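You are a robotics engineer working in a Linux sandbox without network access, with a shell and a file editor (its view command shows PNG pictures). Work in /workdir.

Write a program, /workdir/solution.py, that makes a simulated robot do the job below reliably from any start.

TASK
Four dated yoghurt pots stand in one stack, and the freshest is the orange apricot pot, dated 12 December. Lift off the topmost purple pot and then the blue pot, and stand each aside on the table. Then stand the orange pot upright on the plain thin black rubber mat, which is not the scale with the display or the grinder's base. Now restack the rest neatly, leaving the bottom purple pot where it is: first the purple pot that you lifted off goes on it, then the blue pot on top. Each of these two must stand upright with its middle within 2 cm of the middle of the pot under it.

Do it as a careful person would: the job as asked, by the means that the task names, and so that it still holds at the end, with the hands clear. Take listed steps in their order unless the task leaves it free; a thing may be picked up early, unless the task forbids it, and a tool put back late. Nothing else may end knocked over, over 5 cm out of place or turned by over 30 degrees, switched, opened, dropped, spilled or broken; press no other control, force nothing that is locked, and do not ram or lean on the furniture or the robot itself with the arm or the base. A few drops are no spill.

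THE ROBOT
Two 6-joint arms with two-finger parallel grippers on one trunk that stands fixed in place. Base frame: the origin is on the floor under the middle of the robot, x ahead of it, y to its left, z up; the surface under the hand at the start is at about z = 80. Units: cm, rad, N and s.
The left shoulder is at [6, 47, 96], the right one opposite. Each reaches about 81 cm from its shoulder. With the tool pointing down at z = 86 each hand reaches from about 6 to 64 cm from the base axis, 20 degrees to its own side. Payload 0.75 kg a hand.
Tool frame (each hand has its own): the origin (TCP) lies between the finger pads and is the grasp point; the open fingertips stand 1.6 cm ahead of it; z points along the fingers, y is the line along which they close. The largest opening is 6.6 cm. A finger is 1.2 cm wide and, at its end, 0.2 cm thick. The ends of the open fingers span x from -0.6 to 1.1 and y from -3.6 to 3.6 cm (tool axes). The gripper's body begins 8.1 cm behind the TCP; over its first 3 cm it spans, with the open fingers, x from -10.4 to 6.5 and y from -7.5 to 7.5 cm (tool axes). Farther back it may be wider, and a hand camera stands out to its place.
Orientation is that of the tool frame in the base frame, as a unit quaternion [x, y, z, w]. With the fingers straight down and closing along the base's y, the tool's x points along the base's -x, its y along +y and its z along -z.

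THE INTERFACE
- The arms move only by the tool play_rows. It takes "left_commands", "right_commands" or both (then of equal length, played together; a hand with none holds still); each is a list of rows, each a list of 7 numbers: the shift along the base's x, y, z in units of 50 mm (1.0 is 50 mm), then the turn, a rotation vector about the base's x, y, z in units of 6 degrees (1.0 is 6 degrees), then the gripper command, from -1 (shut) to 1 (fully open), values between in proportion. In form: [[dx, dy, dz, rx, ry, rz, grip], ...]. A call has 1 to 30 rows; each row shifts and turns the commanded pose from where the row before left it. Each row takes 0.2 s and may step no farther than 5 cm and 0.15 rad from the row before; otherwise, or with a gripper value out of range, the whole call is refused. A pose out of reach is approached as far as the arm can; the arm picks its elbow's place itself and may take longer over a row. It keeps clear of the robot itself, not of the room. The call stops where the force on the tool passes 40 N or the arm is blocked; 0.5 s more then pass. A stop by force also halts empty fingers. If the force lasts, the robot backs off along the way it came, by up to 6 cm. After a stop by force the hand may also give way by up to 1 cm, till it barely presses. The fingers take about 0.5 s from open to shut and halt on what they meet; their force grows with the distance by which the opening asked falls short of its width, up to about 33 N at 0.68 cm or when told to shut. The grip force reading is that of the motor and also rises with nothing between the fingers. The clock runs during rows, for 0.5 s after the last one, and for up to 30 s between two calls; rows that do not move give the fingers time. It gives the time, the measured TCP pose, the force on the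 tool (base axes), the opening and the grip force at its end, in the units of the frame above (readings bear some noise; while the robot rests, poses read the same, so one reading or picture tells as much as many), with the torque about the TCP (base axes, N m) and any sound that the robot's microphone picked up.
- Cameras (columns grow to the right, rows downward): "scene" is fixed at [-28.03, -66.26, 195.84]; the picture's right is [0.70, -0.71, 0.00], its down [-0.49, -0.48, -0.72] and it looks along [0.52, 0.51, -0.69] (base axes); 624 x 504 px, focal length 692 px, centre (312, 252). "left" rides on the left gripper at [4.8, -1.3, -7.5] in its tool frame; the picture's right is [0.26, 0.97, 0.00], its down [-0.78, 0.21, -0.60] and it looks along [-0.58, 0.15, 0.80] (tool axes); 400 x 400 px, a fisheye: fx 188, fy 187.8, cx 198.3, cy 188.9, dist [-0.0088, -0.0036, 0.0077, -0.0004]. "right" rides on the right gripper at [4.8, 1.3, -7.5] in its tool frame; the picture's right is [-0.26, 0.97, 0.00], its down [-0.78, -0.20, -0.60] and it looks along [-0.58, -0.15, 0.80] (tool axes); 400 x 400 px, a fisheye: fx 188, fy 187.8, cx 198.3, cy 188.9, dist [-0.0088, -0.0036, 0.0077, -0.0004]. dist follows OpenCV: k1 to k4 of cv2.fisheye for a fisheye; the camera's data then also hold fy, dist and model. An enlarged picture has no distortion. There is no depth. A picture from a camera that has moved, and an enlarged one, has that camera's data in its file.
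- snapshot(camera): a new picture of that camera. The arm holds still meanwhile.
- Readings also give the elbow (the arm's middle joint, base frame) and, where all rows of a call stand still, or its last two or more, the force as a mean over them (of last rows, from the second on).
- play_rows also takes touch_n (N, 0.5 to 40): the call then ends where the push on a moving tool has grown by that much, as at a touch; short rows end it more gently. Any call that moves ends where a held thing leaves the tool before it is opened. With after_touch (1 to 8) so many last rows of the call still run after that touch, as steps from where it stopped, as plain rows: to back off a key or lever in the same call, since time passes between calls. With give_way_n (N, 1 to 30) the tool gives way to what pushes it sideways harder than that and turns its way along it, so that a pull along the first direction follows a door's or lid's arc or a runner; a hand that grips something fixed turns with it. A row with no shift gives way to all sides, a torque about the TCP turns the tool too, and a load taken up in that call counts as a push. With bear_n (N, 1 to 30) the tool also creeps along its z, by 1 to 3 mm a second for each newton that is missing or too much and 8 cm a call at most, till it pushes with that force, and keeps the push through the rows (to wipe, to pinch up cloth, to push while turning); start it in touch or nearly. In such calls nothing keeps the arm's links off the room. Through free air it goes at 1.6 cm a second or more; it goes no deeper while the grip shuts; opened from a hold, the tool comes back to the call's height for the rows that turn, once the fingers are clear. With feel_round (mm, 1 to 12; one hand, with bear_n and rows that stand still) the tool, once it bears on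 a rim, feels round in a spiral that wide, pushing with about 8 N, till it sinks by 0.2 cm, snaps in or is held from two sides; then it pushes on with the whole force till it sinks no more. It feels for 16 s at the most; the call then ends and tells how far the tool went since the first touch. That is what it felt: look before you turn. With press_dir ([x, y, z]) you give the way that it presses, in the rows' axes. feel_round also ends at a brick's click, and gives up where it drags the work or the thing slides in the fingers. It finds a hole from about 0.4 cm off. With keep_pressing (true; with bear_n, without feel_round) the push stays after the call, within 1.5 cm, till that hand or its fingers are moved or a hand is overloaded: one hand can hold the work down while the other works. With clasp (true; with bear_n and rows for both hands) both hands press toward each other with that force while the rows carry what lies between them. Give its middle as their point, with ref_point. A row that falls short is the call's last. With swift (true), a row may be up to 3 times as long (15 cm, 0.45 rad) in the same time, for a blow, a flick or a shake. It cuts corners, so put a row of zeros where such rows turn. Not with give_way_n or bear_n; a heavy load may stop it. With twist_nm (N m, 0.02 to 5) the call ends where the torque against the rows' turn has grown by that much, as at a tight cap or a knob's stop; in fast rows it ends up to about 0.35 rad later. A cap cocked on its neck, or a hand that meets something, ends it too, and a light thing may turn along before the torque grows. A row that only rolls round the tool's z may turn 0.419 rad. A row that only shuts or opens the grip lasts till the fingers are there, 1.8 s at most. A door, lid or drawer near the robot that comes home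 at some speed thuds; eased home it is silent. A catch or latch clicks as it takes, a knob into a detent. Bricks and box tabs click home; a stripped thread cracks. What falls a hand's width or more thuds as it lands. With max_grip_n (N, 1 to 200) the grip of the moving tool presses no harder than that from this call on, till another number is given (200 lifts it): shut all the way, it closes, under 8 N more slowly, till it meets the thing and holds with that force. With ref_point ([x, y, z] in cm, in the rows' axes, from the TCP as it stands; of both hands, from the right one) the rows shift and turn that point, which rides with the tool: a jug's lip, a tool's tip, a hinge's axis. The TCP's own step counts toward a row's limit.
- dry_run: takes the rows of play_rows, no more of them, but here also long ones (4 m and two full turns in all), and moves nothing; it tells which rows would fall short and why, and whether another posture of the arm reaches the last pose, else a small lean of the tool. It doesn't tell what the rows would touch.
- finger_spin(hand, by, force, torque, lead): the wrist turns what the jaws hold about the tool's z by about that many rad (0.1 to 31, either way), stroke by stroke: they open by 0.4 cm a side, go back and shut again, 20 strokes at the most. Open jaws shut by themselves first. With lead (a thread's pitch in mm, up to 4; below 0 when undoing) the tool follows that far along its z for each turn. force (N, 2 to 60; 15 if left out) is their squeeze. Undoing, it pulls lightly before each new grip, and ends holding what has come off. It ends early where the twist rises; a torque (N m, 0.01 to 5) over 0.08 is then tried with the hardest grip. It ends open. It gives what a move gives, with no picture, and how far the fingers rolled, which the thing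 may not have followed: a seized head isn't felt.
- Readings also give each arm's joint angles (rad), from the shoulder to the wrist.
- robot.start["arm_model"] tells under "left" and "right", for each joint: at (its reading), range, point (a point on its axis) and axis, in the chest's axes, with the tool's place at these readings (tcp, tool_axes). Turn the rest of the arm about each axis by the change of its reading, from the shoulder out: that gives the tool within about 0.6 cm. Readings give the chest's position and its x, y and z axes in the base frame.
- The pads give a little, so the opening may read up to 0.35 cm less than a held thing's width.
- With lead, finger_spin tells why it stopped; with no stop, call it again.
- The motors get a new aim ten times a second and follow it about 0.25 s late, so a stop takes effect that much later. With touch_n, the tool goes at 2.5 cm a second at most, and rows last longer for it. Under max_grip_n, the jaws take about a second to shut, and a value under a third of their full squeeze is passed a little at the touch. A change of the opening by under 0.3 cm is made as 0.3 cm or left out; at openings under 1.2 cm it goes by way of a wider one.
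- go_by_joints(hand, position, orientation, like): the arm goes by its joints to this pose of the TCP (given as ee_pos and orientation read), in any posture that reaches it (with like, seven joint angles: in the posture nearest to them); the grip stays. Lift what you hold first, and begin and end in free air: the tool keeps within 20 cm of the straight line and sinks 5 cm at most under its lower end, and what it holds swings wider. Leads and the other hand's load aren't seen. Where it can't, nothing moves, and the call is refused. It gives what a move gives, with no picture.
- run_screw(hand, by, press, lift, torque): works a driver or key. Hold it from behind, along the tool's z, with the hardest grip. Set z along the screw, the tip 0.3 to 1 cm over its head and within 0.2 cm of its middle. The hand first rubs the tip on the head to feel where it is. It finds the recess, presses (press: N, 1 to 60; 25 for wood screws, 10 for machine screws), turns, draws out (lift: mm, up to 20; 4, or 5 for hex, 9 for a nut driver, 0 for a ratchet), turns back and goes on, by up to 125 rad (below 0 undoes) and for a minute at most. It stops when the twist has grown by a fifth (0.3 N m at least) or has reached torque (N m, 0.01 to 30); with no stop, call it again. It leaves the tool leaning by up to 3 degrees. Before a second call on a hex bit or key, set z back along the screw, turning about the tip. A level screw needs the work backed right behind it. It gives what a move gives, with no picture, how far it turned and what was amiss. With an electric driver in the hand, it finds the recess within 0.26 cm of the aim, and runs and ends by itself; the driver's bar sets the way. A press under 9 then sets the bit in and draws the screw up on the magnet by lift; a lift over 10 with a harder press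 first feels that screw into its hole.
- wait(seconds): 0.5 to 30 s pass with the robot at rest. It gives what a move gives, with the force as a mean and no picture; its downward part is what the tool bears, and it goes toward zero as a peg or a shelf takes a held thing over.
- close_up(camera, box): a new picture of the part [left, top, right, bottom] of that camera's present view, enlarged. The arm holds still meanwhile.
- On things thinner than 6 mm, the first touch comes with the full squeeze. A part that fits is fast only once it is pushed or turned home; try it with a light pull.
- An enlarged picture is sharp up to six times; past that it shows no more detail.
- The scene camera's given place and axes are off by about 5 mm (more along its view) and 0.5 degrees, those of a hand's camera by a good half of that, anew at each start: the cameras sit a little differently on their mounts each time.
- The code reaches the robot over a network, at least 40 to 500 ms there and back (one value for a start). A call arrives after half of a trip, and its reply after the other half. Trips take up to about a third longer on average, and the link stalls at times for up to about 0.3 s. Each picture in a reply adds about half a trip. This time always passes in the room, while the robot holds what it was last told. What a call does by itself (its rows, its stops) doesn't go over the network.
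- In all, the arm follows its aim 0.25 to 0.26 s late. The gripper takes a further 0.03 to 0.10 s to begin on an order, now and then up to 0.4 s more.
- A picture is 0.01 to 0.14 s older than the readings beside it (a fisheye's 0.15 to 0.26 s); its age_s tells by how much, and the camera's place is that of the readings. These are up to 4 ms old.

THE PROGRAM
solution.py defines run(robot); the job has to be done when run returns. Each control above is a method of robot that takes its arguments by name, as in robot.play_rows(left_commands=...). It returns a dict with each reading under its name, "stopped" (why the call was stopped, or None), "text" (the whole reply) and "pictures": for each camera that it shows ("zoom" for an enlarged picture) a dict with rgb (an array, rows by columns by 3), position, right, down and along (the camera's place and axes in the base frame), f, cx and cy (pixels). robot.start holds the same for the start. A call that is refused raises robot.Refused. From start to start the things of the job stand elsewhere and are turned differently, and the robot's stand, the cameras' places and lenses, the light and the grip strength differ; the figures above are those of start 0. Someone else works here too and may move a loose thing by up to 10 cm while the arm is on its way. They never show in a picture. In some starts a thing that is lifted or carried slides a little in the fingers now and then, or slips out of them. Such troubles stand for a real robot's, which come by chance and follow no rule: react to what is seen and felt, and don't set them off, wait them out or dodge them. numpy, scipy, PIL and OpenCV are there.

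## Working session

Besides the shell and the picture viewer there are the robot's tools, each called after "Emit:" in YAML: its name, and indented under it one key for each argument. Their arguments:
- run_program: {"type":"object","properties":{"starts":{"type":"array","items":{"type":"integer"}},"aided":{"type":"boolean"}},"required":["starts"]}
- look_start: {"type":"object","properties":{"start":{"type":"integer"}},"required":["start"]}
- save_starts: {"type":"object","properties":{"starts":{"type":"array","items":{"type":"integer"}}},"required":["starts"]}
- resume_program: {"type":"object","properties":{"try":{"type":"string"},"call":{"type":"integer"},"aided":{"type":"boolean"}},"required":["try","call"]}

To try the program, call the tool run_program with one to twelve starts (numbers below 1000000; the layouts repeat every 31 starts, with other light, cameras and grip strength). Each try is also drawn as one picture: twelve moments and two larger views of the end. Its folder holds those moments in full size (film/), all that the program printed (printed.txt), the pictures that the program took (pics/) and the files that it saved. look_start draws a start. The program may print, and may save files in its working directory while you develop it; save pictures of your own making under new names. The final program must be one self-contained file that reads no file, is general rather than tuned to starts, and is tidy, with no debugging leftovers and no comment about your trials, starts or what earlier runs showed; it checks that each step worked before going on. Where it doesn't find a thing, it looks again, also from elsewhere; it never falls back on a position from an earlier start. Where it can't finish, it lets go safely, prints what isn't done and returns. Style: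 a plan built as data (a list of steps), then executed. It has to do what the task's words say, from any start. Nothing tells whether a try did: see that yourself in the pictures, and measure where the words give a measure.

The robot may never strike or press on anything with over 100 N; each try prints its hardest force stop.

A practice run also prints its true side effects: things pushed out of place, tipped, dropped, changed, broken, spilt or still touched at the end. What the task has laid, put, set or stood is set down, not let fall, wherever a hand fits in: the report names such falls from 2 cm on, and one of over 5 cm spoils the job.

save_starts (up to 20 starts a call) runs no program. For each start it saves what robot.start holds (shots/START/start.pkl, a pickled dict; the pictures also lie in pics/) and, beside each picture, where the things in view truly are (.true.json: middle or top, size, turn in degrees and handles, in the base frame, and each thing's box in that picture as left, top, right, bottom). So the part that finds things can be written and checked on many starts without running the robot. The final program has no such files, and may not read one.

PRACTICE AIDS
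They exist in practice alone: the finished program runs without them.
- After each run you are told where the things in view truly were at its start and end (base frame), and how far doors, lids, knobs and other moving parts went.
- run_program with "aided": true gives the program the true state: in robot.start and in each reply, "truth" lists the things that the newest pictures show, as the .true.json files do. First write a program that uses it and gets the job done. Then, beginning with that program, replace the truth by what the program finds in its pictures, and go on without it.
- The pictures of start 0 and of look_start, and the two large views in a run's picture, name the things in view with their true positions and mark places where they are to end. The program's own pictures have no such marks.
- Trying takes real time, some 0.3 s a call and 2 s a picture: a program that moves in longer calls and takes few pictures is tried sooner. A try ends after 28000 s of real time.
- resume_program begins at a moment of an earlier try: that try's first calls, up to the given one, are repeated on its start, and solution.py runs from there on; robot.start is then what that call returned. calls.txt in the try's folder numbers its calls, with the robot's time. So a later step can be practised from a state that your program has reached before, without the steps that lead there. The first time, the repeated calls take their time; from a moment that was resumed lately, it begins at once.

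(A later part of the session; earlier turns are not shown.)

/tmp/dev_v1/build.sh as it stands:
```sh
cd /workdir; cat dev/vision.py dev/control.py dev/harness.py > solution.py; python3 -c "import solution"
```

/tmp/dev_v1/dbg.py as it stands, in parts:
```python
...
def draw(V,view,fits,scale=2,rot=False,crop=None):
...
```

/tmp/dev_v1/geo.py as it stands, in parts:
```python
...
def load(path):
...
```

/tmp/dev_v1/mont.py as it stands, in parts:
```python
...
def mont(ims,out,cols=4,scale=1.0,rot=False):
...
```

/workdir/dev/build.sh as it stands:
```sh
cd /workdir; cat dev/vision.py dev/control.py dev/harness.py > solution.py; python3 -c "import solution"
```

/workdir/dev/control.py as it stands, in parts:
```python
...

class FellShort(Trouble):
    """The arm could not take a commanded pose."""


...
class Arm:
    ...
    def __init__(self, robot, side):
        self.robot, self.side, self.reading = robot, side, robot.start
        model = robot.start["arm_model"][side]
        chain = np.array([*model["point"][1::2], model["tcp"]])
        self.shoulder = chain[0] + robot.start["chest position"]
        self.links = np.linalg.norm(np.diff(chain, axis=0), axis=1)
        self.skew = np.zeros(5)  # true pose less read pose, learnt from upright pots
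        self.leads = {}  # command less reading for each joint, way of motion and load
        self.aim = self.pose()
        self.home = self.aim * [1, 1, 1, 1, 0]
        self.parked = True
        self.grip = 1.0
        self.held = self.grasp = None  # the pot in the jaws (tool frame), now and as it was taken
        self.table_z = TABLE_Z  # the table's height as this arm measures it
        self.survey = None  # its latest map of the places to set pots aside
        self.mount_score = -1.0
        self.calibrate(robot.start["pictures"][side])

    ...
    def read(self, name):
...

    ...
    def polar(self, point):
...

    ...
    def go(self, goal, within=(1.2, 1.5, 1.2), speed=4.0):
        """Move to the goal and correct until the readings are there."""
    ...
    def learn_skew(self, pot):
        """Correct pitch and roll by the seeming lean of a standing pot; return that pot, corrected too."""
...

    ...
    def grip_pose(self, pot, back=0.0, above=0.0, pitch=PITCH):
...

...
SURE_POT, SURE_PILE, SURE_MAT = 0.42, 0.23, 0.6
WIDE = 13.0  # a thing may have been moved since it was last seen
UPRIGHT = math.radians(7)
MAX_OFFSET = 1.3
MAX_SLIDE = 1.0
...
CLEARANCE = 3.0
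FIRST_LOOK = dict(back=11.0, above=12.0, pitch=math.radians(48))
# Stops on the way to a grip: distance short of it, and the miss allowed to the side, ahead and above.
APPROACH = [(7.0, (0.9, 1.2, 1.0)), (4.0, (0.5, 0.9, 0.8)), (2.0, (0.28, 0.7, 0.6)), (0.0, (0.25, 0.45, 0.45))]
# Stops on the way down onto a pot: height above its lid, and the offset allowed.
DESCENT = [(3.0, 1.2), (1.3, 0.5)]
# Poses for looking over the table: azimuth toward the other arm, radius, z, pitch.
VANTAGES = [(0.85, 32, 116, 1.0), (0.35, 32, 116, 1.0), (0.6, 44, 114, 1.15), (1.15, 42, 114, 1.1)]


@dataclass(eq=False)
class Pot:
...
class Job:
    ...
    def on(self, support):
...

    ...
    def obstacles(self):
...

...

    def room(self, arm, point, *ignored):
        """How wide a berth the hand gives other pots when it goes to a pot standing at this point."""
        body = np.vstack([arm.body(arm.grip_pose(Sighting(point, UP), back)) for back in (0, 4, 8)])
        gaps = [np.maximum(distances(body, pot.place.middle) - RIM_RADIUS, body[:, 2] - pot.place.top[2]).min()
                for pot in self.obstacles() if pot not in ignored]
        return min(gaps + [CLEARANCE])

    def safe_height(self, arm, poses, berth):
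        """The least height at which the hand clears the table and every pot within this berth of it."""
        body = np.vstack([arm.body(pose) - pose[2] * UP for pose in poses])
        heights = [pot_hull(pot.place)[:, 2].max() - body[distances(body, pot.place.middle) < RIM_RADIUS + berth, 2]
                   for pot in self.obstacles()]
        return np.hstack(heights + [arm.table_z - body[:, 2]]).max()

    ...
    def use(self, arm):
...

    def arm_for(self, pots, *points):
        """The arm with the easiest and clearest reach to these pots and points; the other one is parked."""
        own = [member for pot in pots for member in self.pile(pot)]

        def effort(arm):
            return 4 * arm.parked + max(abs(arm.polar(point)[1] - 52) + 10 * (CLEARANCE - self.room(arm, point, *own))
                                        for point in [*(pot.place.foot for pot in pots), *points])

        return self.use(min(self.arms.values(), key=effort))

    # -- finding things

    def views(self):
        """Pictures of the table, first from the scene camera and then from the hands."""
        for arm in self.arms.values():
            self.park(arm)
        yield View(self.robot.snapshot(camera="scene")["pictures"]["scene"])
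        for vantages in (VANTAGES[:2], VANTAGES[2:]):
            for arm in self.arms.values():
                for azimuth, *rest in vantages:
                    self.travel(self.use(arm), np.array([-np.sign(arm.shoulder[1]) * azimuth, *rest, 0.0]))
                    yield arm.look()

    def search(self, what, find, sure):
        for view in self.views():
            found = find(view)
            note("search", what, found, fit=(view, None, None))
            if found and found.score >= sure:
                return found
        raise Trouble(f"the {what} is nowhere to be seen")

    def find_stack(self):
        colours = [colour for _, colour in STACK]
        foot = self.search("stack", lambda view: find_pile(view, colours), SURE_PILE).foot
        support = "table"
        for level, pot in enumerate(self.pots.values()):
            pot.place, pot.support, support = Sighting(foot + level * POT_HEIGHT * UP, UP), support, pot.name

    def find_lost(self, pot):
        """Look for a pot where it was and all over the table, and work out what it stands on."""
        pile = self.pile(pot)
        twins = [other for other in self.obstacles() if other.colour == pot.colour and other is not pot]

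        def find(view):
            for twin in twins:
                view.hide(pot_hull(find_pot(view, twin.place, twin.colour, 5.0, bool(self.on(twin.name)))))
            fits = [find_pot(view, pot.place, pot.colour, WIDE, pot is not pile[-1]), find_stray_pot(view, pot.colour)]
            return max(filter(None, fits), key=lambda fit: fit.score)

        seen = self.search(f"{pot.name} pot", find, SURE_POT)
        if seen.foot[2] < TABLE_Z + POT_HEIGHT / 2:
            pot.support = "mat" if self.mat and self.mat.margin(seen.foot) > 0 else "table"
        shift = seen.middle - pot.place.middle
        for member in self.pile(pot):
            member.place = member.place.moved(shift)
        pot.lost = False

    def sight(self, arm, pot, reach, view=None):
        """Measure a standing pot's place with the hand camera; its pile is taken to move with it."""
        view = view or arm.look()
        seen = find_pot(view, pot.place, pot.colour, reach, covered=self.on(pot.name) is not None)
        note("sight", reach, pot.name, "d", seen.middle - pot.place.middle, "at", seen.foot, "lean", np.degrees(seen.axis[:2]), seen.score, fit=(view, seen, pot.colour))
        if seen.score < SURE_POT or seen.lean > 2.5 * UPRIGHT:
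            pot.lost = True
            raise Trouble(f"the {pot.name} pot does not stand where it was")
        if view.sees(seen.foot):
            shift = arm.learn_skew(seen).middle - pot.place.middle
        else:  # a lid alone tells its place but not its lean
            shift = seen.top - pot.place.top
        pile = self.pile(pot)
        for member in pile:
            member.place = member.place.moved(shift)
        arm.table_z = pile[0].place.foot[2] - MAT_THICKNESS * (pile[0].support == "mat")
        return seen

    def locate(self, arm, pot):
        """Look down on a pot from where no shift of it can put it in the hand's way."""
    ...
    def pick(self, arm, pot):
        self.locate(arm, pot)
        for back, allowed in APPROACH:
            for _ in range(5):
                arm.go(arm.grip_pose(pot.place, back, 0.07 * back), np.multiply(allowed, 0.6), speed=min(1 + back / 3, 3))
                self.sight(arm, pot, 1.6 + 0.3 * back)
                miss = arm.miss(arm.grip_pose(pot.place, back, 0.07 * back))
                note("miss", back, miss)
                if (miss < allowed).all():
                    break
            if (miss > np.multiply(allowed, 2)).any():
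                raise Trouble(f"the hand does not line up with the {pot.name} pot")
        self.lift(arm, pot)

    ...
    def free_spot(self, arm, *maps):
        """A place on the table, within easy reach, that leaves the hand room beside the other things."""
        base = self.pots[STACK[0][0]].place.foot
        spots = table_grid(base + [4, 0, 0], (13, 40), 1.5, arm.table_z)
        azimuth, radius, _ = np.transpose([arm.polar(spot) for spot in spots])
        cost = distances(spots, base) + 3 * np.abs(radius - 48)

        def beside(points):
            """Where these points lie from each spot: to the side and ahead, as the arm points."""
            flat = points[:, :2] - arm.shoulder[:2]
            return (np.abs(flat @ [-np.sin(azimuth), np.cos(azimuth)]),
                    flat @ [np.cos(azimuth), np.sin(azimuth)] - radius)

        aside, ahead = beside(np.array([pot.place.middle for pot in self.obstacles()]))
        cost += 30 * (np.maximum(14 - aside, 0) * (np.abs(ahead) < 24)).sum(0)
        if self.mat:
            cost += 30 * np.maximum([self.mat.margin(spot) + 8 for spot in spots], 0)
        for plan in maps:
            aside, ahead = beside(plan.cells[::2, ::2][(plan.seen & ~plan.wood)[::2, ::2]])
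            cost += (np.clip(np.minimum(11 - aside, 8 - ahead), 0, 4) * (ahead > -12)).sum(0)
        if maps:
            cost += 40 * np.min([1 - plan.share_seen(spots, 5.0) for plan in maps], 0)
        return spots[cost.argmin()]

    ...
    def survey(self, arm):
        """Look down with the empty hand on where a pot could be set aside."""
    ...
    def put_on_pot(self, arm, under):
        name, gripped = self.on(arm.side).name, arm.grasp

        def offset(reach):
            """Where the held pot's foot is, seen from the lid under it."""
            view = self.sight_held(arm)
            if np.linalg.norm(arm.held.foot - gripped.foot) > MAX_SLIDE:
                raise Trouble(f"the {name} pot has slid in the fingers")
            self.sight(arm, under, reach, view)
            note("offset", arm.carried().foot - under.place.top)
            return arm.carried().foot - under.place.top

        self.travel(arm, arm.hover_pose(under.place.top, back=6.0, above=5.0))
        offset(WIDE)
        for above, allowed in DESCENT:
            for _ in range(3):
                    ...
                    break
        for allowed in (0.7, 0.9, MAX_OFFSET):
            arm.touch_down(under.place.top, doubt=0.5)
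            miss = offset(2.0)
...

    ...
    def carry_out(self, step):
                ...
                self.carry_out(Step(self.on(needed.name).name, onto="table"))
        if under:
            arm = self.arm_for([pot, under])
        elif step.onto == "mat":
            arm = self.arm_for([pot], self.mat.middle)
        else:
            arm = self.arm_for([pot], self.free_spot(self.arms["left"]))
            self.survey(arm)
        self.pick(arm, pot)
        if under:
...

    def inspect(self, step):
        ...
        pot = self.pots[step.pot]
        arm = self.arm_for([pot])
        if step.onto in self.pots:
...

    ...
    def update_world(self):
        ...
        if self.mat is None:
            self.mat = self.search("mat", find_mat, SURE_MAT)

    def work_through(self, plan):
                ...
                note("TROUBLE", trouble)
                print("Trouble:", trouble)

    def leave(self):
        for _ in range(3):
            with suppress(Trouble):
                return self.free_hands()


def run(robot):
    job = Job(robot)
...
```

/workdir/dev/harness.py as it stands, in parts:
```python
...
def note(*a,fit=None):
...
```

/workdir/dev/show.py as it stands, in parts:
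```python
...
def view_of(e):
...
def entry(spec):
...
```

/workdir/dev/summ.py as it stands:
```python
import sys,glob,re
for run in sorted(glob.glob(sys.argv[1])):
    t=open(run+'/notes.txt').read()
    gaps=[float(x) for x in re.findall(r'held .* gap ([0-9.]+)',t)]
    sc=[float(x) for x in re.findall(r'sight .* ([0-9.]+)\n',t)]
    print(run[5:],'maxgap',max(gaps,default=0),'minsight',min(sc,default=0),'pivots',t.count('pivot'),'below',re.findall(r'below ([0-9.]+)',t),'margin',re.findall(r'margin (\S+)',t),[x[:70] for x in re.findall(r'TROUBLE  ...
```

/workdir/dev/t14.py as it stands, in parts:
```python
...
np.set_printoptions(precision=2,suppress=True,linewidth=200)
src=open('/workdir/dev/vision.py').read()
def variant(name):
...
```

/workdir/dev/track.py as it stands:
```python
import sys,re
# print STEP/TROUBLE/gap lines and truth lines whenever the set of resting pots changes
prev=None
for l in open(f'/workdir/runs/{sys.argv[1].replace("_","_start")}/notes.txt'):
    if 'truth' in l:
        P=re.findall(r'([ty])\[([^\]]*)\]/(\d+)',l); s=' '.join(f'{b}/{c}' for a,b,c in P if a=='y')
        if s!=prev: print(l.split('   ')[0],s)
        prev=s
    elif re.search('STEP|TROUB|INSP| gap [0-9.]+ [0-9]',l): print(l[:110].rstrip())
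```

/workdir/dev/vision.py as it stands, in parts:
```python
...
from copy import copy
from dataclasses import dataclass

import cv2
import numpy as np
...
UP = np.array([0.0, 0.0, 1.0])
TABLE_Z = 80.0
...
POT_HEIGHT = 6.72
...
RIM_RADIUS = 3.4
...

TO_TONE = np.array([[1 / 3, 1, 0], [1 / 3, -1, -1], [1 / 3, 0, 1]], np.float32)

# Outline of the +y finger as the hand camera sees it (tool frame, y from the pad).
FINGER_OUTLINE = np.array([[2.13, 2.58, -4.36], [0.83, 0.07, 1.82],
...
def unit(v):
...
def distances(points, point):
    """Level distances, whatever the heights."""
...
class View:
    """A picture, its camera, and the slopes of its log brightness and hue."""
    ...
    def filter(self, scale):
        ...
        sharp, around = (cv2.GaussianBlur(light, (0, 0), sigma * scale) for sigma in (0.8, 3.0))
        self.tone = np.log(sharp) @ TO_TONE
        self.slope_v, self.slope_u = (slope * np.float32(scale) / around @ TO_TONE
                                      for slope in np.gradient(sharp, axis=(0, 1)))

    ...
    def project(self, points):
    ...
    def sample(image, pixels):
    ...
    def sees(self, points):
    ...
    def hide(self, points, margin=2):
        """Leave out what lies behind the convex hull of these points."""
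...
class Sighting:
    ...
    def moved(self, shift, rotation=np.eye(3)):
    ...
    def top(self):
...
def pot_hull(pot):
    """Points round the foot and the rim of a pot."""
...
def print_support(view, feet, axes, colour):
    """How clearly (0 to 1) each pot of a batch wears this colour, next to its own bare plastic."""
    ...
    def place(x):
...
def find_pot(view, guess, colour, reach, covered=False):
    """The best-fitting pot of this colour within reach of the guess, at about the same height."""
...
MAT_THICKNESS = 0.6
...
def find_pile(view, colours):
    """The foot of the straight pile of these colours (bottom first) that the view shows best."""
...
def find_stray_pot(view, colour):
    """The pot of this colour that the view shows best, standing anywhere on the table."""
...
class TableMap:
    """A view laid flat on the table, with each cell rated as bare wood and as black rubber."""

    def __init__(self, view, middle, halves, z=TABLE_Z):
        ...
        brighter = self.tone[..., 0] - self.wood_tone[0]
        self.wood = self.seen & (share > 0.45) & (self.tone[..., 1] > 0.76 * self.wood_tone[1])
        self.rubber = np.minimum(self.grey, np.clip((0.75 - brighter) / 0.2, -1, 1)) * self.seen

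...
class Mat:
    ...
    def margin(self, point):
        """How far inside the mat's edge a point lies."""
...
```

```bash
cd /workdir; python3 dev/summ.py 'runs/013_*' | cut -c1-230; grep -e survey -e " spot" -e pivot -e "held" runs/013_start24/notes.txt | cut -c1-150 | head -14; grep -B3 -A12 "TROUBLE the blue pot does" runs/013_start24/notes.txt | grep -v -e glide -e TEXT | cut -c1-190; python3 dev/track.py 013_16 | sed -n '/STEP.*orange/,+8p'; grep -e " mat " runs/013_start16/notes.txt | cut -c1-140
```

```text
013_start16 maxgap 5.6 minsight 0.53 pivots 0 below ['1.22', '0.21', '0.20', '0.99'] margin ['4.59', '3.91'] [] 
013_start22 maxgap 5.66 minsight 0.47 pivots 0 below ['0.26', '0.44', '0.42', '0.29'] margin ['4.83', '4.55'] [] 
013_start24 maxgap 5.57 minsight 0.23 pivots 0 below ['0.71'] margin ['6.27'] ['the blue pot does not stand where it was', 'the blue pot is nowhere to be seen', 'the blue pot is nowhere to be seen', 'the blue pot is nowhere to be 
013_start26 maxgap 5.63 minsight 0.56 pivots 0 below ['0.46', '0.02', '0.03', '0.47'] margin ['6.42', '6.38'] [] 
013_start27 maxgap 5.56 minsight 0.47 pivots 0 below ['0.65', '0.76', '0.62', '0.64'] margin ['6.49', '6.42'] [] 
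013_start29 maxgap 5.6 minsight 0.52 pivots 0 below ['0.43', '0.54', '0.48', '0.65'] margin ['6.47', '6.27'] [] 
013_start30 maxgap 5.59 minsight 0.53 pivots 0 below ['0.51', '0.39', '0.11', '0.18'] margin ['6.04', '6.38'] [] 
013_start31 maxgap 5.58 minsight 0.54 pivots 0 below ['0.83', '0.35', '0.23', '0.63'] margin ['6.50', '6.48'] [] 
[6 7s] #2 survey [47.26 21.5  80.  ] [48.76 18.5  80.  ]
[23 31s] #9 held [ 0.13  0.13 -0.  ] lean [0.69 0.56] 0.56 gap 5.54
[26 37s] #10 held [ 0.01  0.04 -0.  ] lean [0.29 0.47] 0.59 gap 5.54
[26 37s] #11 spot [49.8  19.58 81.46] [51.3  19.58 81.46]
[29 42s] #12 held [-0.01 -0.01  0.  ] lean [0.53 0.69] 0.60 gap 5.54
[38 51s] #13 held [-0.01 -0.01  0.  ] lean [ 1.72 -1.16] 0.57 gap 5.57
[46 65s] #15 survey [52.8  36.08 81.39] [46.8  46.58 81.39]
[63 90s] #22 held [ 0.01 -0.07  0.02] lean [ 0.55 -0.06] 0.57 gap 5.57
[66 98s] #23 held [-0.09 -0.02 -0.04] lean [0.17 0.56] 0.51 gap 5.54
[66 98s] #24 spot [47.22 46.92 81.46] [47.22 46.92 81.46]
[69 102s] #25 held [ 0.01  0.01 -0.01] lean [0.4  0.93] 0.51 gap 5.54
[79 113s] #26 held [-0.05 -0.02  0.12] lean [-0.11 -0.4 ] 0.59 gap 5.52
[102 153s] #33 held [0.27 0.29 0.32] lean [-3.32 -4.47] 0.55 gap 5.54
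[104 159s] #34 held [0.01 0.   0.01] lean [-1.48 -1.26] 0.55 gap 5.54
[166 260s]    truth t[47.5,-17.3,80.3]/0 y[44.0,4.9,90.1]/0 y[47.7,-17.3,84.0]/0 y[47.4,43.2,83.4]/0 y[44.0,5.0,83.4]/0
[166 260s] #58 sight 3.70 blue d [ 0.55 -3.47 -0.18] at [47.33 40.37 80.87] lean [-0.24  3.05] 0.23
[166 260s] TROUBLE the blue pot does not stand where it was
[170 268s]    truth t[47.5,-17.3,80.3]/0 y[44.0,4.9,90.1]/0 y[47.7,-17.3,84.0]/0 y[47.4,43.2,83.4]/0 y[44.0,5.0,83.4]/0
[170 268s] #59 search blue pot Sighting(foot=array([ 46.12, -17.01,  79.82]), axis=array([-0.02,  0.04,  1.  ]), score=np.float64(0.3757361983578415))
[172 274s]    truth t[47.5,-17.3,80.3]/0 y[44.0,4.9,90.1]/0 y[47.7,-17.3,84.0]/0 y[47.4,43.2,83.4]/0 y[44.0,5.0,83.4]/0
[172 274s] #60 search blue pot Sighting(foot=array([72.97, 23.03, 80.34]), axis=array([ 0.01, -0.01,  1.  ]), score=np.float64(0.32893574525064134))
[174 277s]    truth t[47.5,-17.3,80.3]/0 y[44.0,4.9,90.1]/0 y[47.7,-17.3,84.0]/0 y[47.4,43.2,83.4]/0 y[44.0,5.0,83.4]/0
[174 277s] #61 search blue pot Sighting(foot=array([73.16, 23.65, 81.68]), axis=array([-0.01,  0.02,  1.  ]), score=np.float64(0.3060861730716104))
[80 109s] STEP Step(pot='orange', onto='mat', lasts=True)
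[94 131s] gap 5.59 9.50
[97 135s] 44.0,9.9,93.6/1 47.9,24.7,83.4/0 54.4,38.0,83.4/0 44.0,10.0,83.4/0
[99 137s] 41.9,6.8,95.7/1 47.9,24.7,83.4/0 54.4,38.0,83.4/0 44.0,10.0,83.4/0
[102 143s] 51.0,-5.6,87.0/0 47.9,24.7,83.4/0 54.4,38.0,83.4/0 44.0,10.0,83.4/0
[110 151s] 51.2,-5.7,84.1/3 47.9,24.7,83.4/0 54.4,38.0,83.4/0 44.0,10.0,83.4/0
[117 162s] 51.1,-5.8,84.0/0 47.9,24.7,83.4/0 54.4,38.0,83.4/0 43.3,10.9,83.4/0
[117 162s] STEP Step(pot='upper purple', onto='bottom purple', lasts=True)
[128 182s] gap 5.59 10.30
[4 2s] #1 search mat Mat(middle=array([51.36, -3.27, 80.17]), yaw=np.float64(2.951920641027386), score=0.972891092300415)
[99 137s] #34 mat [52.05 -3.62 80.25] 0.74 was [51.36 -3.27 80.17]
[117 162s] #38 mat [51.45 -3.39 80.35] 0.93 was [52.05 -3.62 80.25]
[194 287s] #76 mat [51.39 -3.52 79.69] 0.88 was [51.45 -3.39 80.35]
```

```bash
cd /workdir; grep -e "#27 " -e "#57 " -e "#58 " -e "#6[0-7] " runs/013_start24/notes.txt | cut -c1-170; python3 - <<'E'
import sys; sys.path.insert(0,'/workdir/dev')
from show import *
from vision import *
ims=[]
for spec in ['013_24:57','013_24:58','013_24:61','013_24:15']:
    e=entry(spec); v=view_of(e)
    ims.append(draw(V,v,[] if e['fit'] is None else [(Sighting(*e['fit']),e['colour'],False)],1,True))
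for spec in ['013_24:2','013_24:15']:
    e=entry(spec); v=view_of(e); m=TableMap(v,np.array([50,30,80.]),(30,30),80. if spec[-2]==':' else 81.4)
    rgb=v.sample(v.rgb,v.project(m.cells))*m.seen[...,None]; r2=rgb.copy(); r2[m.seen&~m.wood]=(0,255,0)
    ims+=[cv2.resize(x[::-1,::-1].astype(np.uint8),None,fx=3.3,fy=3.3,interpolation=0) for x in (rgb,r2)]
mont(ims,'/tmp/a.png',4)
E
```

```text
[84 120s] #27 sight 3.50 blue d [ 0.07  0.31 -0.05] at [47.25 47.63 81.14] lean [-0.09 -4.57] 0.61
[164 255s] #57 sight 13.00 blue d [-0.73 -3.63 -0.17] at [46.37 43.77 80.95] lean [2.29 2.34] 0.69
[166 260s] #58 sight 3.70 blue d [ 0.55 -3.47 -0.18] at [47.33 40.37 80.87] lean [-0.24  3.05] 0.23
[172 274s] #60 search blue pot Sighting(foot=array([72.97, 23.03, 80.34]), axis=array([ 0.01, -0.01,  1.  ]), score=np.float64(0.32893574525064134))
[174 277s] #61 search blue pot Sighting(foot=array([73.16, 23.65, 81.68]), axis=array([-0.01,  0.02,  1.  ]), score=np.float64(0.3060861730716104))
[178 287s] #62 search blue pot Sighting(foot=array([73.83, 27.25, 80.61]), axis=array([-0.01, -0.02,  1.  ]), score=np.float64(0.260122791492424))
[180 290s] #63 search blue pot Sighting(foot=array([ 70.23, -13.18,  79.67]), axis=array([-0.01, -0.11,  0.99]), score=np.float64(0.2472663188478619))
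[184 299s] #64 search blue pot Sighting(foot=array([48.5 , 40.49, 78.48]), axis=array([-0.04,  0.02,  1.  ]), score=np.float64(0.33701710184520683))
[186 304s] #65 search blue pot Sighting(foot=array([70.43, 21.78, 80.42]), axis=array([-0.02,  0.02,  1.  ]), score=np.float64(0.30242673746353227))
[190 315s] #66 search blue pot Sighting(foot=array([ 75.71, -17.41,  79.98]), axis=array([-0.01, -0.07,  1.  ]), score=np.float64(0.269701508512834))
[192 319s] #67 search blue pot Sighting(foot=array([ 45.51, -16.38,  79.13]), axis=array([-0.03, -0.01,  1.  ]), score=np.float64(0.2690353058108821))
```

View /tmp/a.png

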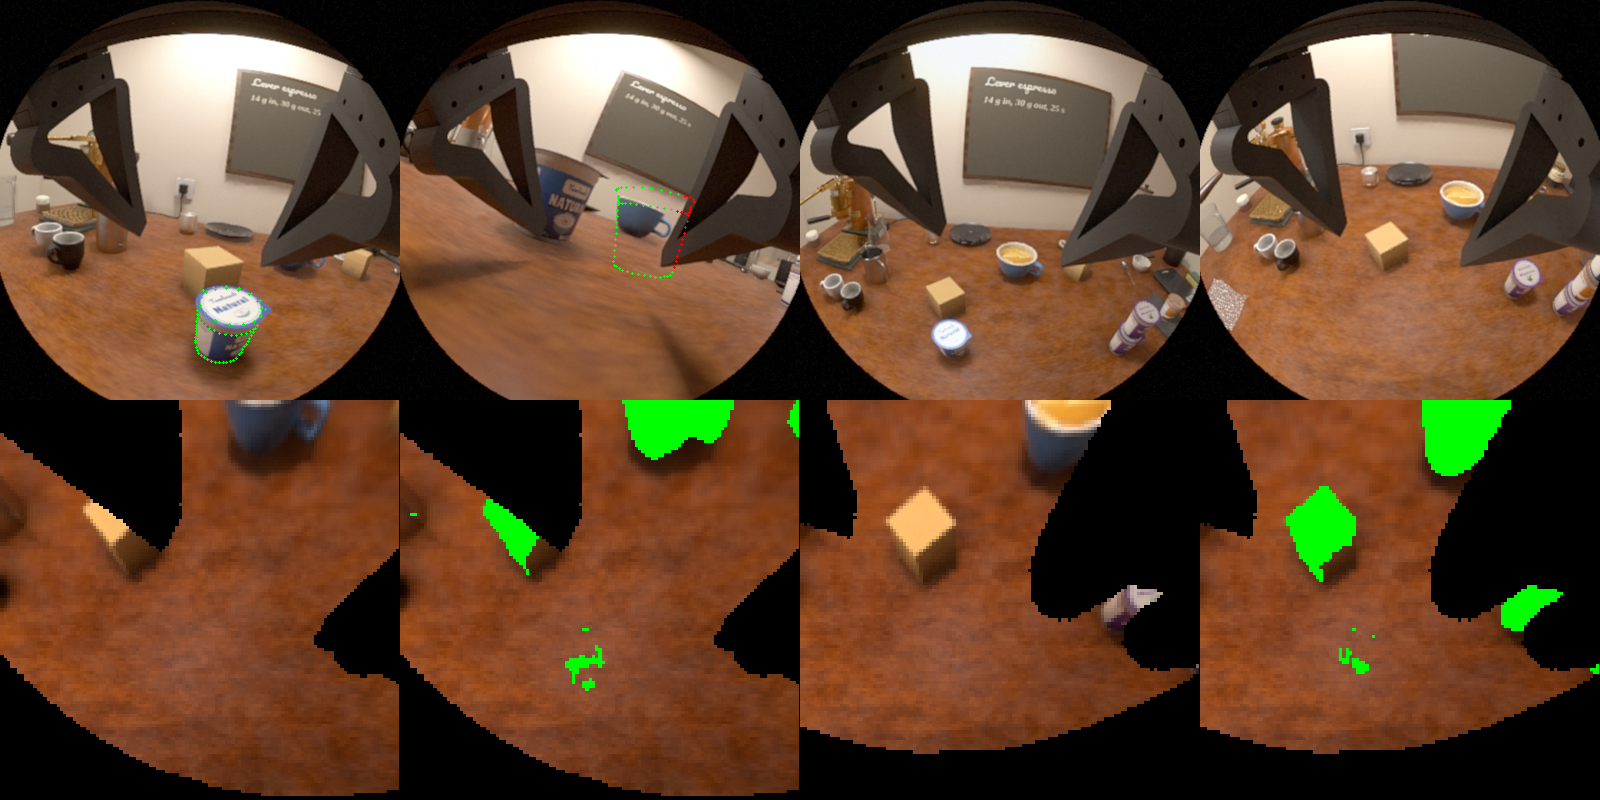

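```bash
cd /workdir; cat > dev/play.py <<'E'
import sys,pickle,re; sys.path.insert(0,'/workdir/dev')
import numpy as np
a,b=sys.argv[1].split('_'); side=sys.argv[2]; run=f'/workdir/runs/{a}_start{b}'
L=pickle.load(open(run+'/log.pkl','rb')); sh=np.array([6,47 if side=='left' else -47]); out=[]; cur=None
for l in open(run+'/notes.txt'):
    m=re.search(r'glide (\w+) to \[\s*(\S+)\s+(\S+)\s+(\S+)',l)
    if m:
        cur=m[1]
        if cur==side: out.append('%.3f'%float(m[2]) if 0 else '>'+m[2])
    m=re.search(r'#(\d+) (sight|held)',l)
    if m and cur==side:
        e=L[int(m[1])]; f,ax,sc=e['fit']; mid=f+3.36*ax
        if sc<.4: continue
        T=np.array([t[1] for t in e['truth'] if t[0]=='yog']); t=T[np.linalg.norm((T-mid)*[1,1,3],axis=1).argmin()]
        az=lambda p:np.arctan2(p[1]-sh[1],p[0]-sh[0])
        q=e['reading'][side+'_joint angles'] if e['reading'] and side+'_joint angles' in e['reading'] else [0]*7
        out.append('[%s q%.3f w%.2f E%+.1f]'%(m[2][0],q[0],q[4],57.3*(az(t)-az(mid))))
print(' '.join(out[:int(sys.argv[3])]))
E
python3 dev/play.py 013_24 left 150
```

```text
>-0.55 >-0.85 [s q0.845 w0.00 E+2.1] >-0.88 [s q0.874 w0.01 E-0.9] >-0.82 [s q0.829 w-0.01 E-0.9] >-0.82 >-0.82 [s q0.822 w0.01 E-1.1] >-0.82 [s q0.813 w0.03 E-1.1] >-0.82 [s q0.813 w0.02 E-1.0] >-0.82 >-0.82 [h q0.815 w0.01 E-0.7] >-0.56 >-0.56 [h q0.553 w0.01 E-2.6] >-0.54 >-0.54 [h q0.545 w0.01 E-2.5] >-0.54 >-0.54 [h q0.541 w0.01 E-2.7] >-0.54 >-0.54 [s q0.538 w-0.01 E-3.5] >-0.54 >-0.23 >-0.82 [s q0.813 w0.01 E+1.3] >-0.86 [s q0.864 w0.04 E-1.6] >-0.81 [s q0.803 w-0.03 E-1.4] >-0.81 [s q0.808 w0.01 E-1.4] >-0.81 [s q0.813 w0.00 E-1.4] >-0.81 >-0.81 [s q0.808 w-0.12 E-1.5] >-0.81 >-0.81 [h q0.806 w0.05 E-1.3] >-0. >-0. [h q-0.005 w-0.01 E-6.4] >-0. >-0. [h q0.003 w-0.01 E-4.6]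 >-0. >-0. [h q-0.003 w-0.01 E-5.1] >0. >0. [s q0.000 w0.01 E-5.7] >0. >-0. >-0.53 >-0.53 [s q0.529 w0.01 E-0.5] >-0.58 [s q0.585 w0.00 E-3.5] >-0.53 [s q0.529 w-0.01 E-3.6] >-0.53 [s q0.524 w-0.01 E-3.3] >-0.53 [s q0.531 w-0.01 E-3.1] >-0.54 [s q0.539 w0.01 E-2.8] >-0.54 >-0.54 [h q0.539 w-0.01 E-2.5] >-0.54 >-0.83 [h q0.822 w-0.03 E-1.6] [s q0.822 w-0.03 E-1.4] >-0.81 [h q0.808 w-0.02 E-1.7] [s q0.808 w-0.02 E-1.5] >-0.81 [h q0.808 w0.01 E-1.9] [s q0.808 w0.01 E-1.7] >-0.8 >-0.8 [h q0.801 w0.01 E-2.1] [s q0.801 w0.01 E-2.0] >-0.8 >-0.8 [s q0.801 w-0.00 E-2.3] >-0.8 >0.01 >0.01 [s q-0.009 w-0.00 E-0.9] >-0.07 >-0.08 >-0. >-0.85 >-0.35 >-0. >-0.6 >-1.15 >-0. >-0.85 >-0.35 >-0. >-0.6 >-1.15 >-0. >-0.85 >-0.35 >-0. >-0.6 >-1.15 >-0. >-0.85 >-0.35 >-0. >-0.6 >-1.15 >-0. >-0.85 >-0.35 >-0. >-0.6 >-1.15 >-0. >-0.85 >-0.35 >-0. >-0.6 >-1.15 >-0. >-0.85 >-0.35 >-0. >-0.6 >-1.15 >-0. >-0.85 >-0.35 >-0. >-0.6 >-1.15 >-0. >-0.85
```

```bash
cd /workdir; python3 - <<'E'
p='dev/vision.py'; s=open(p).read()
s=s.replace('''        self.wood = self.seen & (share > 0.45) & (self.tone[..., 1] > 0.76 * self.wood_tone[1])
''','''        hue = cv2.GaussianBlur(self.tone, (0, 0), 1.0)
        yellower = np.arctan2(-hue[..., 2], hue[..., 1]) - math.atan2(-self.wood_tone[2], self.wood_tone[1])
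        odd = self.seen & ((share < 0.45) | (yellower > 0.12) | (yellower < -0.35))
        self.clutter = cv2.morphologyEx(odd.astype(np.uint8), cv2.MORPH_OPEN, np.ones((4, 4))) > 0
''').replace('rated as bare wood and as black rubber','rated as clutter and as black rubber')
open(p,'w').write(s)
E
python3 - <<'E'
import sys,glob; sys.path.insert(0,'/workdir/dev')
from show import *
from vision import *
np.set_printoptions(precision=2,suppress=True,linewidth=200)
ims=[]
for run in sorted(glob.glob('runs/013_*')):
  L=pickle.load(open(run+'/log.pkl','rb'))
  for e in [[e for e in L if e['line'].startswith('survey')][1],[e for e in L if e['line'].startswith('spot')][1]]:
    v=view_of(e); m=TableMap(v,np.array([50,30,80.]),(30,30),80.)
    rgb=v.sample(v.rgb,v.project(m.cells))*m.seen[...,None]; rgb[m.clutter]=rgb[m.clutter]*.5+(0,120,0)
    ims+=[cv2.resize(rgb[::-1,::-1].astype(np.uint8),None,fx=2,fy=2,interpolation=0)]
for k in (61,64):
    e=entry('013_24:%d'%k); v=view_of(e); v.usable=View(e['picture']).usable
    for z in (76,78,80,82,84):
        f=find_pot(v,Sighting(np.array([47.4,43.2,z]),UP),'blue',8); print(k,z,f,print_support(v,f.foot[None],f.axis,'blue'))
    ims.append(draw(V,v,[(f,'blue',False)],4,True,242))
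mont(ims,'/tmp/a.png',6)
E
```

```text
61 76 Sighting(foot=array([47.86, 44.61, 76.09]), axis=array([-0.01, -0.01,  1.  ]), score=np.float64(-0.0)) [0.]
61 78 Sighting(foot=array([47.87, 46.69, 78.47]), axis=array([-0.02,  0.03,  1.  ]), score=np.float64(0.03825762102097284)) [0.4]
61 80 Sighting(foot=array([48.92, 47.  , 80.27]), axis=array([-0.  , -0.02,  1.  ]), score=np.float64(0.050246607301554704)) [0.52]
61 82 Sighting(foot=array([54.71, 39.69, 82.82]), axis=array([-0.07,  0.01,  1.  ]), score=np.float64(0.22032939995724848)) [1.]
61 84 Sighting(foot=array([54.46, 39.66, 83.23]), axis=array([-0.08,  0.02,  1.  ]), score=np.float64(0.2284385211150221)) [1.]
64 76 Sighting(foot=array([51.  , 42.71, 73.47]), axis=array([-0.04,  0.03,  1.  ]), score=np.float64(0.4516506559932162)) [0.92]
64 78 Sighting(foot=array([50.86, 42.55, 74.38]), axis=array([-0.05, -0.01,  1.  ]), score=np.float64(0.46351792688946925)) [0.98]
64 80 Sighting(foot=array([48.56, 40.59, 78.1 ]), axis=array([-0.02,  0.02,  1.  ]), score=np.float64(0.3017974581014679)) [0.78]
64 82 Sighting(foot=array([48.34, 40.28, 80.66]), axis=array([-0.  , -0.01,  1.  ]), score=np.float64(0.19535359430465393)) [0.78]
64 84 Sighting(foot=array([46.58, 38.65, 84.92]), axis=array([0.01, 0.  , 1.  ]), score=np.float64(0.23007887913652597)) [0.86]
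```

View /tmp/a.png

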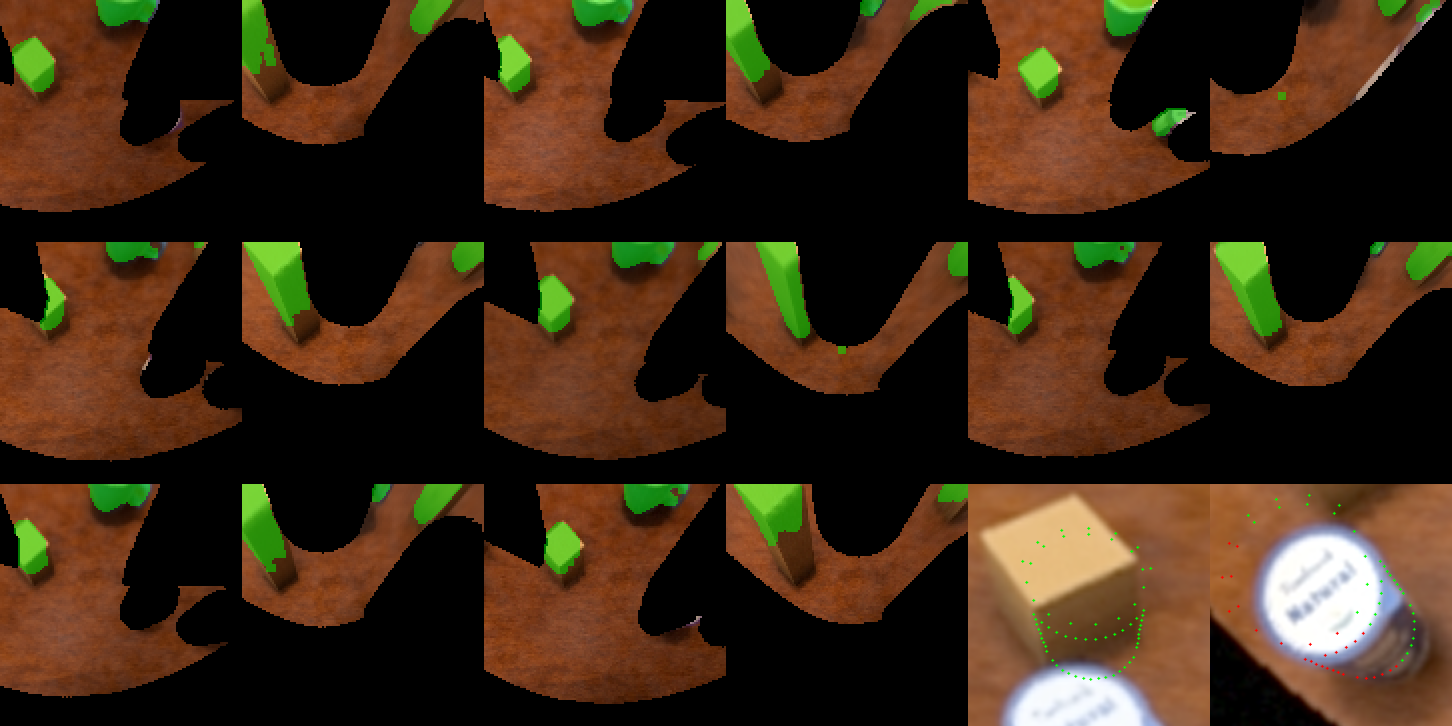

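```bash
cd /workdir; python3 - <<'E'
import sys,glob; sys.path.insert(0,'/workdir/dev')
from show import *
from vision import *
np.set_printoptions(precision=2,suppress=True,linewidth=200)
R=[]
for run in sorted(glob.glob('runs/01[123]_*')):
  L=pickle.load(open(run+'/log.pkl','rb'))
  for e in L:
    if e['line'].startswith('sight 13') and e['fit'][2]>.5:
      v=view_of(e); f=Sighting(*e['fit']); fr=unit((v.eye-f.foot)*[1,1,0]); sd=np.cross(UP,fr); a=np.linspace(-.9,.9,8)
      t=np.median(v.sample(v.tone,v.project(f.top+2.4*(np.cos(a)[:,None]*fr+np.sin(a)[:,None]*sd))),0); R.append(t)
R=np.array(R)
for lo,hi in((0,5),(5,5.3),(5.3,5.45),(5.45,5.52),(5.52,5.56),(5.56,6)):
  m=(R[:,0]>lo)&(R[:,0]<=hi)
  if m.any(): print(lo,hi,m.sum(),np.percentile(R[m,1],[0,50,100]),np.percentile(R[m,2],[0,50,100]))
E
```

```text
0 5 26 [0.06 0.17 0.28] [-0.28 -0.17 -0.1 ]
5 5.3 105 [-0.    0.1   0.16] [-0.19 -0.1  -0.04]
5.3 5.45 30 [-0.05  0.07  0.14] [-0.18 -0.06  0.03]
5.45 5.52 17 [-0.04  0.04  0.06] [-0.17 -0.05  0.02]
5.52 5.56 5 [0.01 0.02 0.02] [-0.11 -0.05 -0.01]
5.56 6 7 [-0.    0.    0.01] [-0.06 -0.01 -0.  ]
```

```bash
cd /workdir; python3 - <<'E'
def rep(a,b):
    global s
    assert s.count(a)>=1,a
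    s=s.replace(a,b)
def between(a,b,new):
    global s
    i=s.index(a); j=s.index(b,i); s=s[:i]+new+s[j:]
p='dev/vision.py'; s=open(p).read()
rep('''        self.tone = np.log(sharp) @ TO_TONE
''','''        self.tone = np.log(sharp) @ TO_TONE
        self.tone += np.clip((self.tone[..., :1] - 4.9) / 0.65, 0, 1) * BLEACHED
''')
rep('''[1 / 3, 0, 1]], np.float32)
''','''[1 / 3, 0, 1]], np.float32)
BLEACHED = np.array([0.0, 0.16, -0.16], np.float32)  # the lamplight's hue, which highlights lose
''')
open(p,'w').write(s)
p='dev/control.py'; s=open(p).read()
rep("(plan.seen & ~plan.wood)[::2, ::2]","plan.clutter[::2, ::2]")
between("# Stops on the way to a grip","# Stops on the way down",'''# Stops on the way to a grip: distance short of it and above it, and the miss allowed to the side, ahead and above.
APPROACH = [(10.0, 6.0, (2.0, 2.0, 1.5)), (7.0, 1.2, (0.9, 1.2, 1.0)), (4.0, 0.3, (0.5, 0.9, 0.8)),
            (2.0, 0.15, (0.28, 0.7, 0.6)), (0.0, 0.0, (0.25, 0.45, 0.45))]
''')
between("VANTAGES = ","@dataclass(eq=False)",'''VANTAGES = [[(0.85, 32, 116, 1.0), (0.35, 32, 116, 1.0)],
            [(azimuth, 34, 101, 0.9) for azimuth in (0.0, 0.4, 0.8, 1.2)]]


''')
rep("for vantages in (VANTAGES[:2], VANTAGES[2:]):","for vantages in VANTAGES:")
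between("        for back, allowed in APPROACH","            if (miss > np.multiply(allowed, 2))",'''        for back, above, allowed in APPROACH:
            for _ in range(5):
                arm.go(arm.grip_pose(pot.place, back, above), np.multiply(allowed, 0.6), speed=min(1 + back / 3, 3))
                self.sight(arm, pot, 1.6 + 0.5 * back)
                miss = arm.miss(arm.grip_pose(pot.place, back, above))
                note("miss", back, miss)
                if (miss < allowed).all():
                    break
''')
between("    def room(self","    def safe_height",'''    def room(self, arm, point, *ignored):
        """How wide a berth the hand gives the other pots when it goes to a pot standing at this point."""
        body = np.vstack([arm.body(arm.grip_pose(Sighting(point, UP), back)) for back in (0, 4, 8)])
        gaps = [np.maximum(distances(body, pot.place.middle) - RIM_RADIUS, body[:, 2] - pot.place.top[2]).min()
                for pot in self.obstacles() if pot not in ignored and distances(pot.place.foot, point) > RIM_RADIUS]
        return min(gaps + [CLEARANCE])

''')
between("    def arm_for(self","    # -- finding things",'''    def arm_for(self, pot, *goals):
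        """The arm with the easiest and clearest reach to a pot and its goal; the other one is parked."""
        def effort(arm):
            return 4 * arm.parked + max(abs(arm.polar(point)[1] - 52) + 10 * (CLEARANCE - self.room(arm, point, pot))
                                        for point in (pot.place.foot, *goals))

        return self.use(min(self.arms.values(), key=effort))

''')
between("        if under:\n            arm = self.arm_for","        self.pick(arm, pot)",'''        if under:
            arm = self.arm_for(pot, under.place.top)
        elif step.onto == "mat":
            arm = self.arm_for(pot, self.mat.middle)
        else:
            arm = self.arm_for(pot, self.free_spot(self.arms["left"]))
            self.survey(arm)
''')
rep("arm = self.arm_for([pot])","arm = self.arm_for(pot)")
rep('''        pile = self.pile(pot)
        twins =''','''        with suppress(Trouble):
            self.locate(self.arm_for(pot), pot)
            return
        pile = self.pile(pot)
        twins =''')
rep('''        if seen.score < SURE_POT or seen.lean > 2.5 * UPRIGHT:
            pot.lost = True
            raise''','''        pot.lost = seen.score < SURE_POT or seen.lean > 2.5 * UPRIGHT
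        if pot.lost:
            raise''')
open(p,'w').write(s)
E
sh dev/build.sh; python3 - <<'E'
import sys,glob,time; sys.path.insert(0,'/workdir/dev')
from show import *
from vision import *
np.set_printoptions(precision=1,suppress=True,linewidth=200)
for k in range(59,68):
    e=entry('013_24:%d'%k); v=view_of(e); t=time.process_time()
    print(k,[(c,f.foot,round(float(f.score),2)) for c in ('blue','orange') for f in [find_stray_pot(v,c)]],'%.1f'%(time.process_time()-t))
E
```

```text
59 [('blue', array([45.9, 42.7, 81. ]), 0.48), ('orange', array([ 47.3, -17. ,  80.7]), 0.6)] 1.6
60 [('blue', array([73. , 23. , 80.3]), 0.33), ('orange', array([67.8,  3.2, 78.5]), 0.36)] 1.6
61 [('blue', array([46.6, 39.7, 80.6]), 0.43), ('orange', array([66.8,  4.9, 80.6]), 0.47)] 1.5
62 [('blue', array([ 45.8, -17.2,  82.4]), 0.36), ('orange', array([ 50.3, -14.6,  77.8]), 0.63)] 1.5
63 [('blue', array([ 70.2, -13.2,  79.7]), 0.25), ('orange', array([ 47.3, -16.9,  81.1]), 0.55)] 1.2
64 [('blue', array([47.1, 39.4, 80.5]), 0.41), ('orange', array([ 43.1, -26. ,  80.5]), 0.46)] 1.5
65 [('blue', array([70.4, 21.8, 80.4]), 0.3), ('orange', array([ 42.2, -21.8,  81.2]), 0.54)] 1.6
66 [('blue', array([ 75.7, -17.4,  80. ]), 0.27), ('orange', array([ 47.4, -16.4,  81.5]), 0.77)] 1.3
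67 [('blue', array([73.7, 30.7, 80.7]), 0.43), ('orange', array([ 47.9, -16.5,  79.7]), 0.57)] 1.4
```

```bash
cd /workdir; python3 - <<'E'
def rep(a,b):
    global s
    assert s.count(a)>=1,a
    s=s.replace(a,b)
def between(a,b,new):
    global s
    i=s.index(a); j=s.index(b,i); s=s[:i]+new+s[j:]
p='dev/control.py'; s=open(p).read()
rep('''class FellShort(Trouble):''','''class Missing(Exception):
    """A thing that the job needs cannot be found."""


class FellShort(Trouble):''')
between("    def search(self","    def find_stack",'''    def search(self, what, find, sure):
        """The finds of this score or more, view by view; the search is over when the views run out twice."""
        for _ in range(2):
            for view in self.views():
                found = find(view)
                note("search", what, found, fit=(view, None, None))
                if found and found.score >= sure:
                    yield found
        raise Missing(f"the {what} is nowhere to be seen")

''')
rep('''self.search("stack", lambda view: find_pile(view, colours), SURE_PILE).foot''','''next(self.search("stack", lambda view: find_pile(view, colours), SURE_PILE)).foot''')
rep('''self.mat = self.search("mat", find_mat, SURE_MAT)''','''self.mat = next(self.search("mat", find_mat, SURE_MAT))''')
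between("    def find_lost(self","    def sight(self",'''    def find_lost(self, pot):
        """Look for a pot where it was, then all over the table, and confirm each find from close by."""
        twins = [other for other in self.obstacles() if other.colour == pot.colour and other is not pot]
        last_place, last_support = pot.place, pot.support

        def find(view):
            for twin in twins:
                view.hide(pot_hull(find_pot(view, twin.place, twin.colour, 5.0, bool(self.on(twin.name)))))
            fits = [find_pot(view, last_place, pot.colour, WIDE, bool(self.on(pot.name))), find_stray_pot(view, pot.colour)]
            return max(filter(None, fits), key=lambda fit: fit.score)

        for seen in chain([last_place], self.search(f"{pot.name} pot", find, SURE_POT)):
            pot.support = last_support
            if seen.foot[2] < TABLE_Z + POT_HEIGHT / 2:
                pot.support = "mat" if self.mat and self.mat.margin(seen.foot) > 0 else "table"
            self.shift_pile(pot, seen.middle - pot.place.middle)
            with suppress(Trouble):
                return self.locate(self.arm_for(pot), pot)

    def shift_pile(self, pot, shift):
        for member in self.pile(pot):
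            member.place = member.place.moved(shift)

''')
between("        if view.sees(seen.foot):","        return seen",'''        if view.sees(seen.foot):
            self.shift_pile(pot, arm.learn_skew(seen).middle - pot.place.middle)
        else:  # a lid alone tells its place but not its lean
            self.shift_pile(pot, seen.top - pot.place.top)
        base = self.pile(pot)[0]
        arm.table_z = base.place.foot[2] - MAT_THICKNESS * (base.support == "mat")
''')
rep('''                print("Trouble:", trouble)
''','''                print("Trouble:", trouble)
            except Missing as missing:
                print("Giving up:", missing)
                return
''')
rep("MAX_OFFSET = 1.3","MAX_OFFSET = 1.5")
rep("for allowed in (0.7, 0.9, MAX_OFFSET):","for allowed in (0.7, 0.9, 1.2):")
rep("chain = np.array([*model","points = np.array([*model"); rep("self.shoulder = chain[0]","self.shoulder = points[0]"); rep("np.diff(chain, axis=0)","np.diff(points, axis=0)")
open(p,'w').write(s)
p='dev/vision.py'; s=open(p).read()
rep("from dataclasses import dataclass\n","from dataclasses import dataclass\nfrom itertools import chain\n")
open(p,'w').write(s)
E
sh dev/build.sh
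```

```text
(no output)
```

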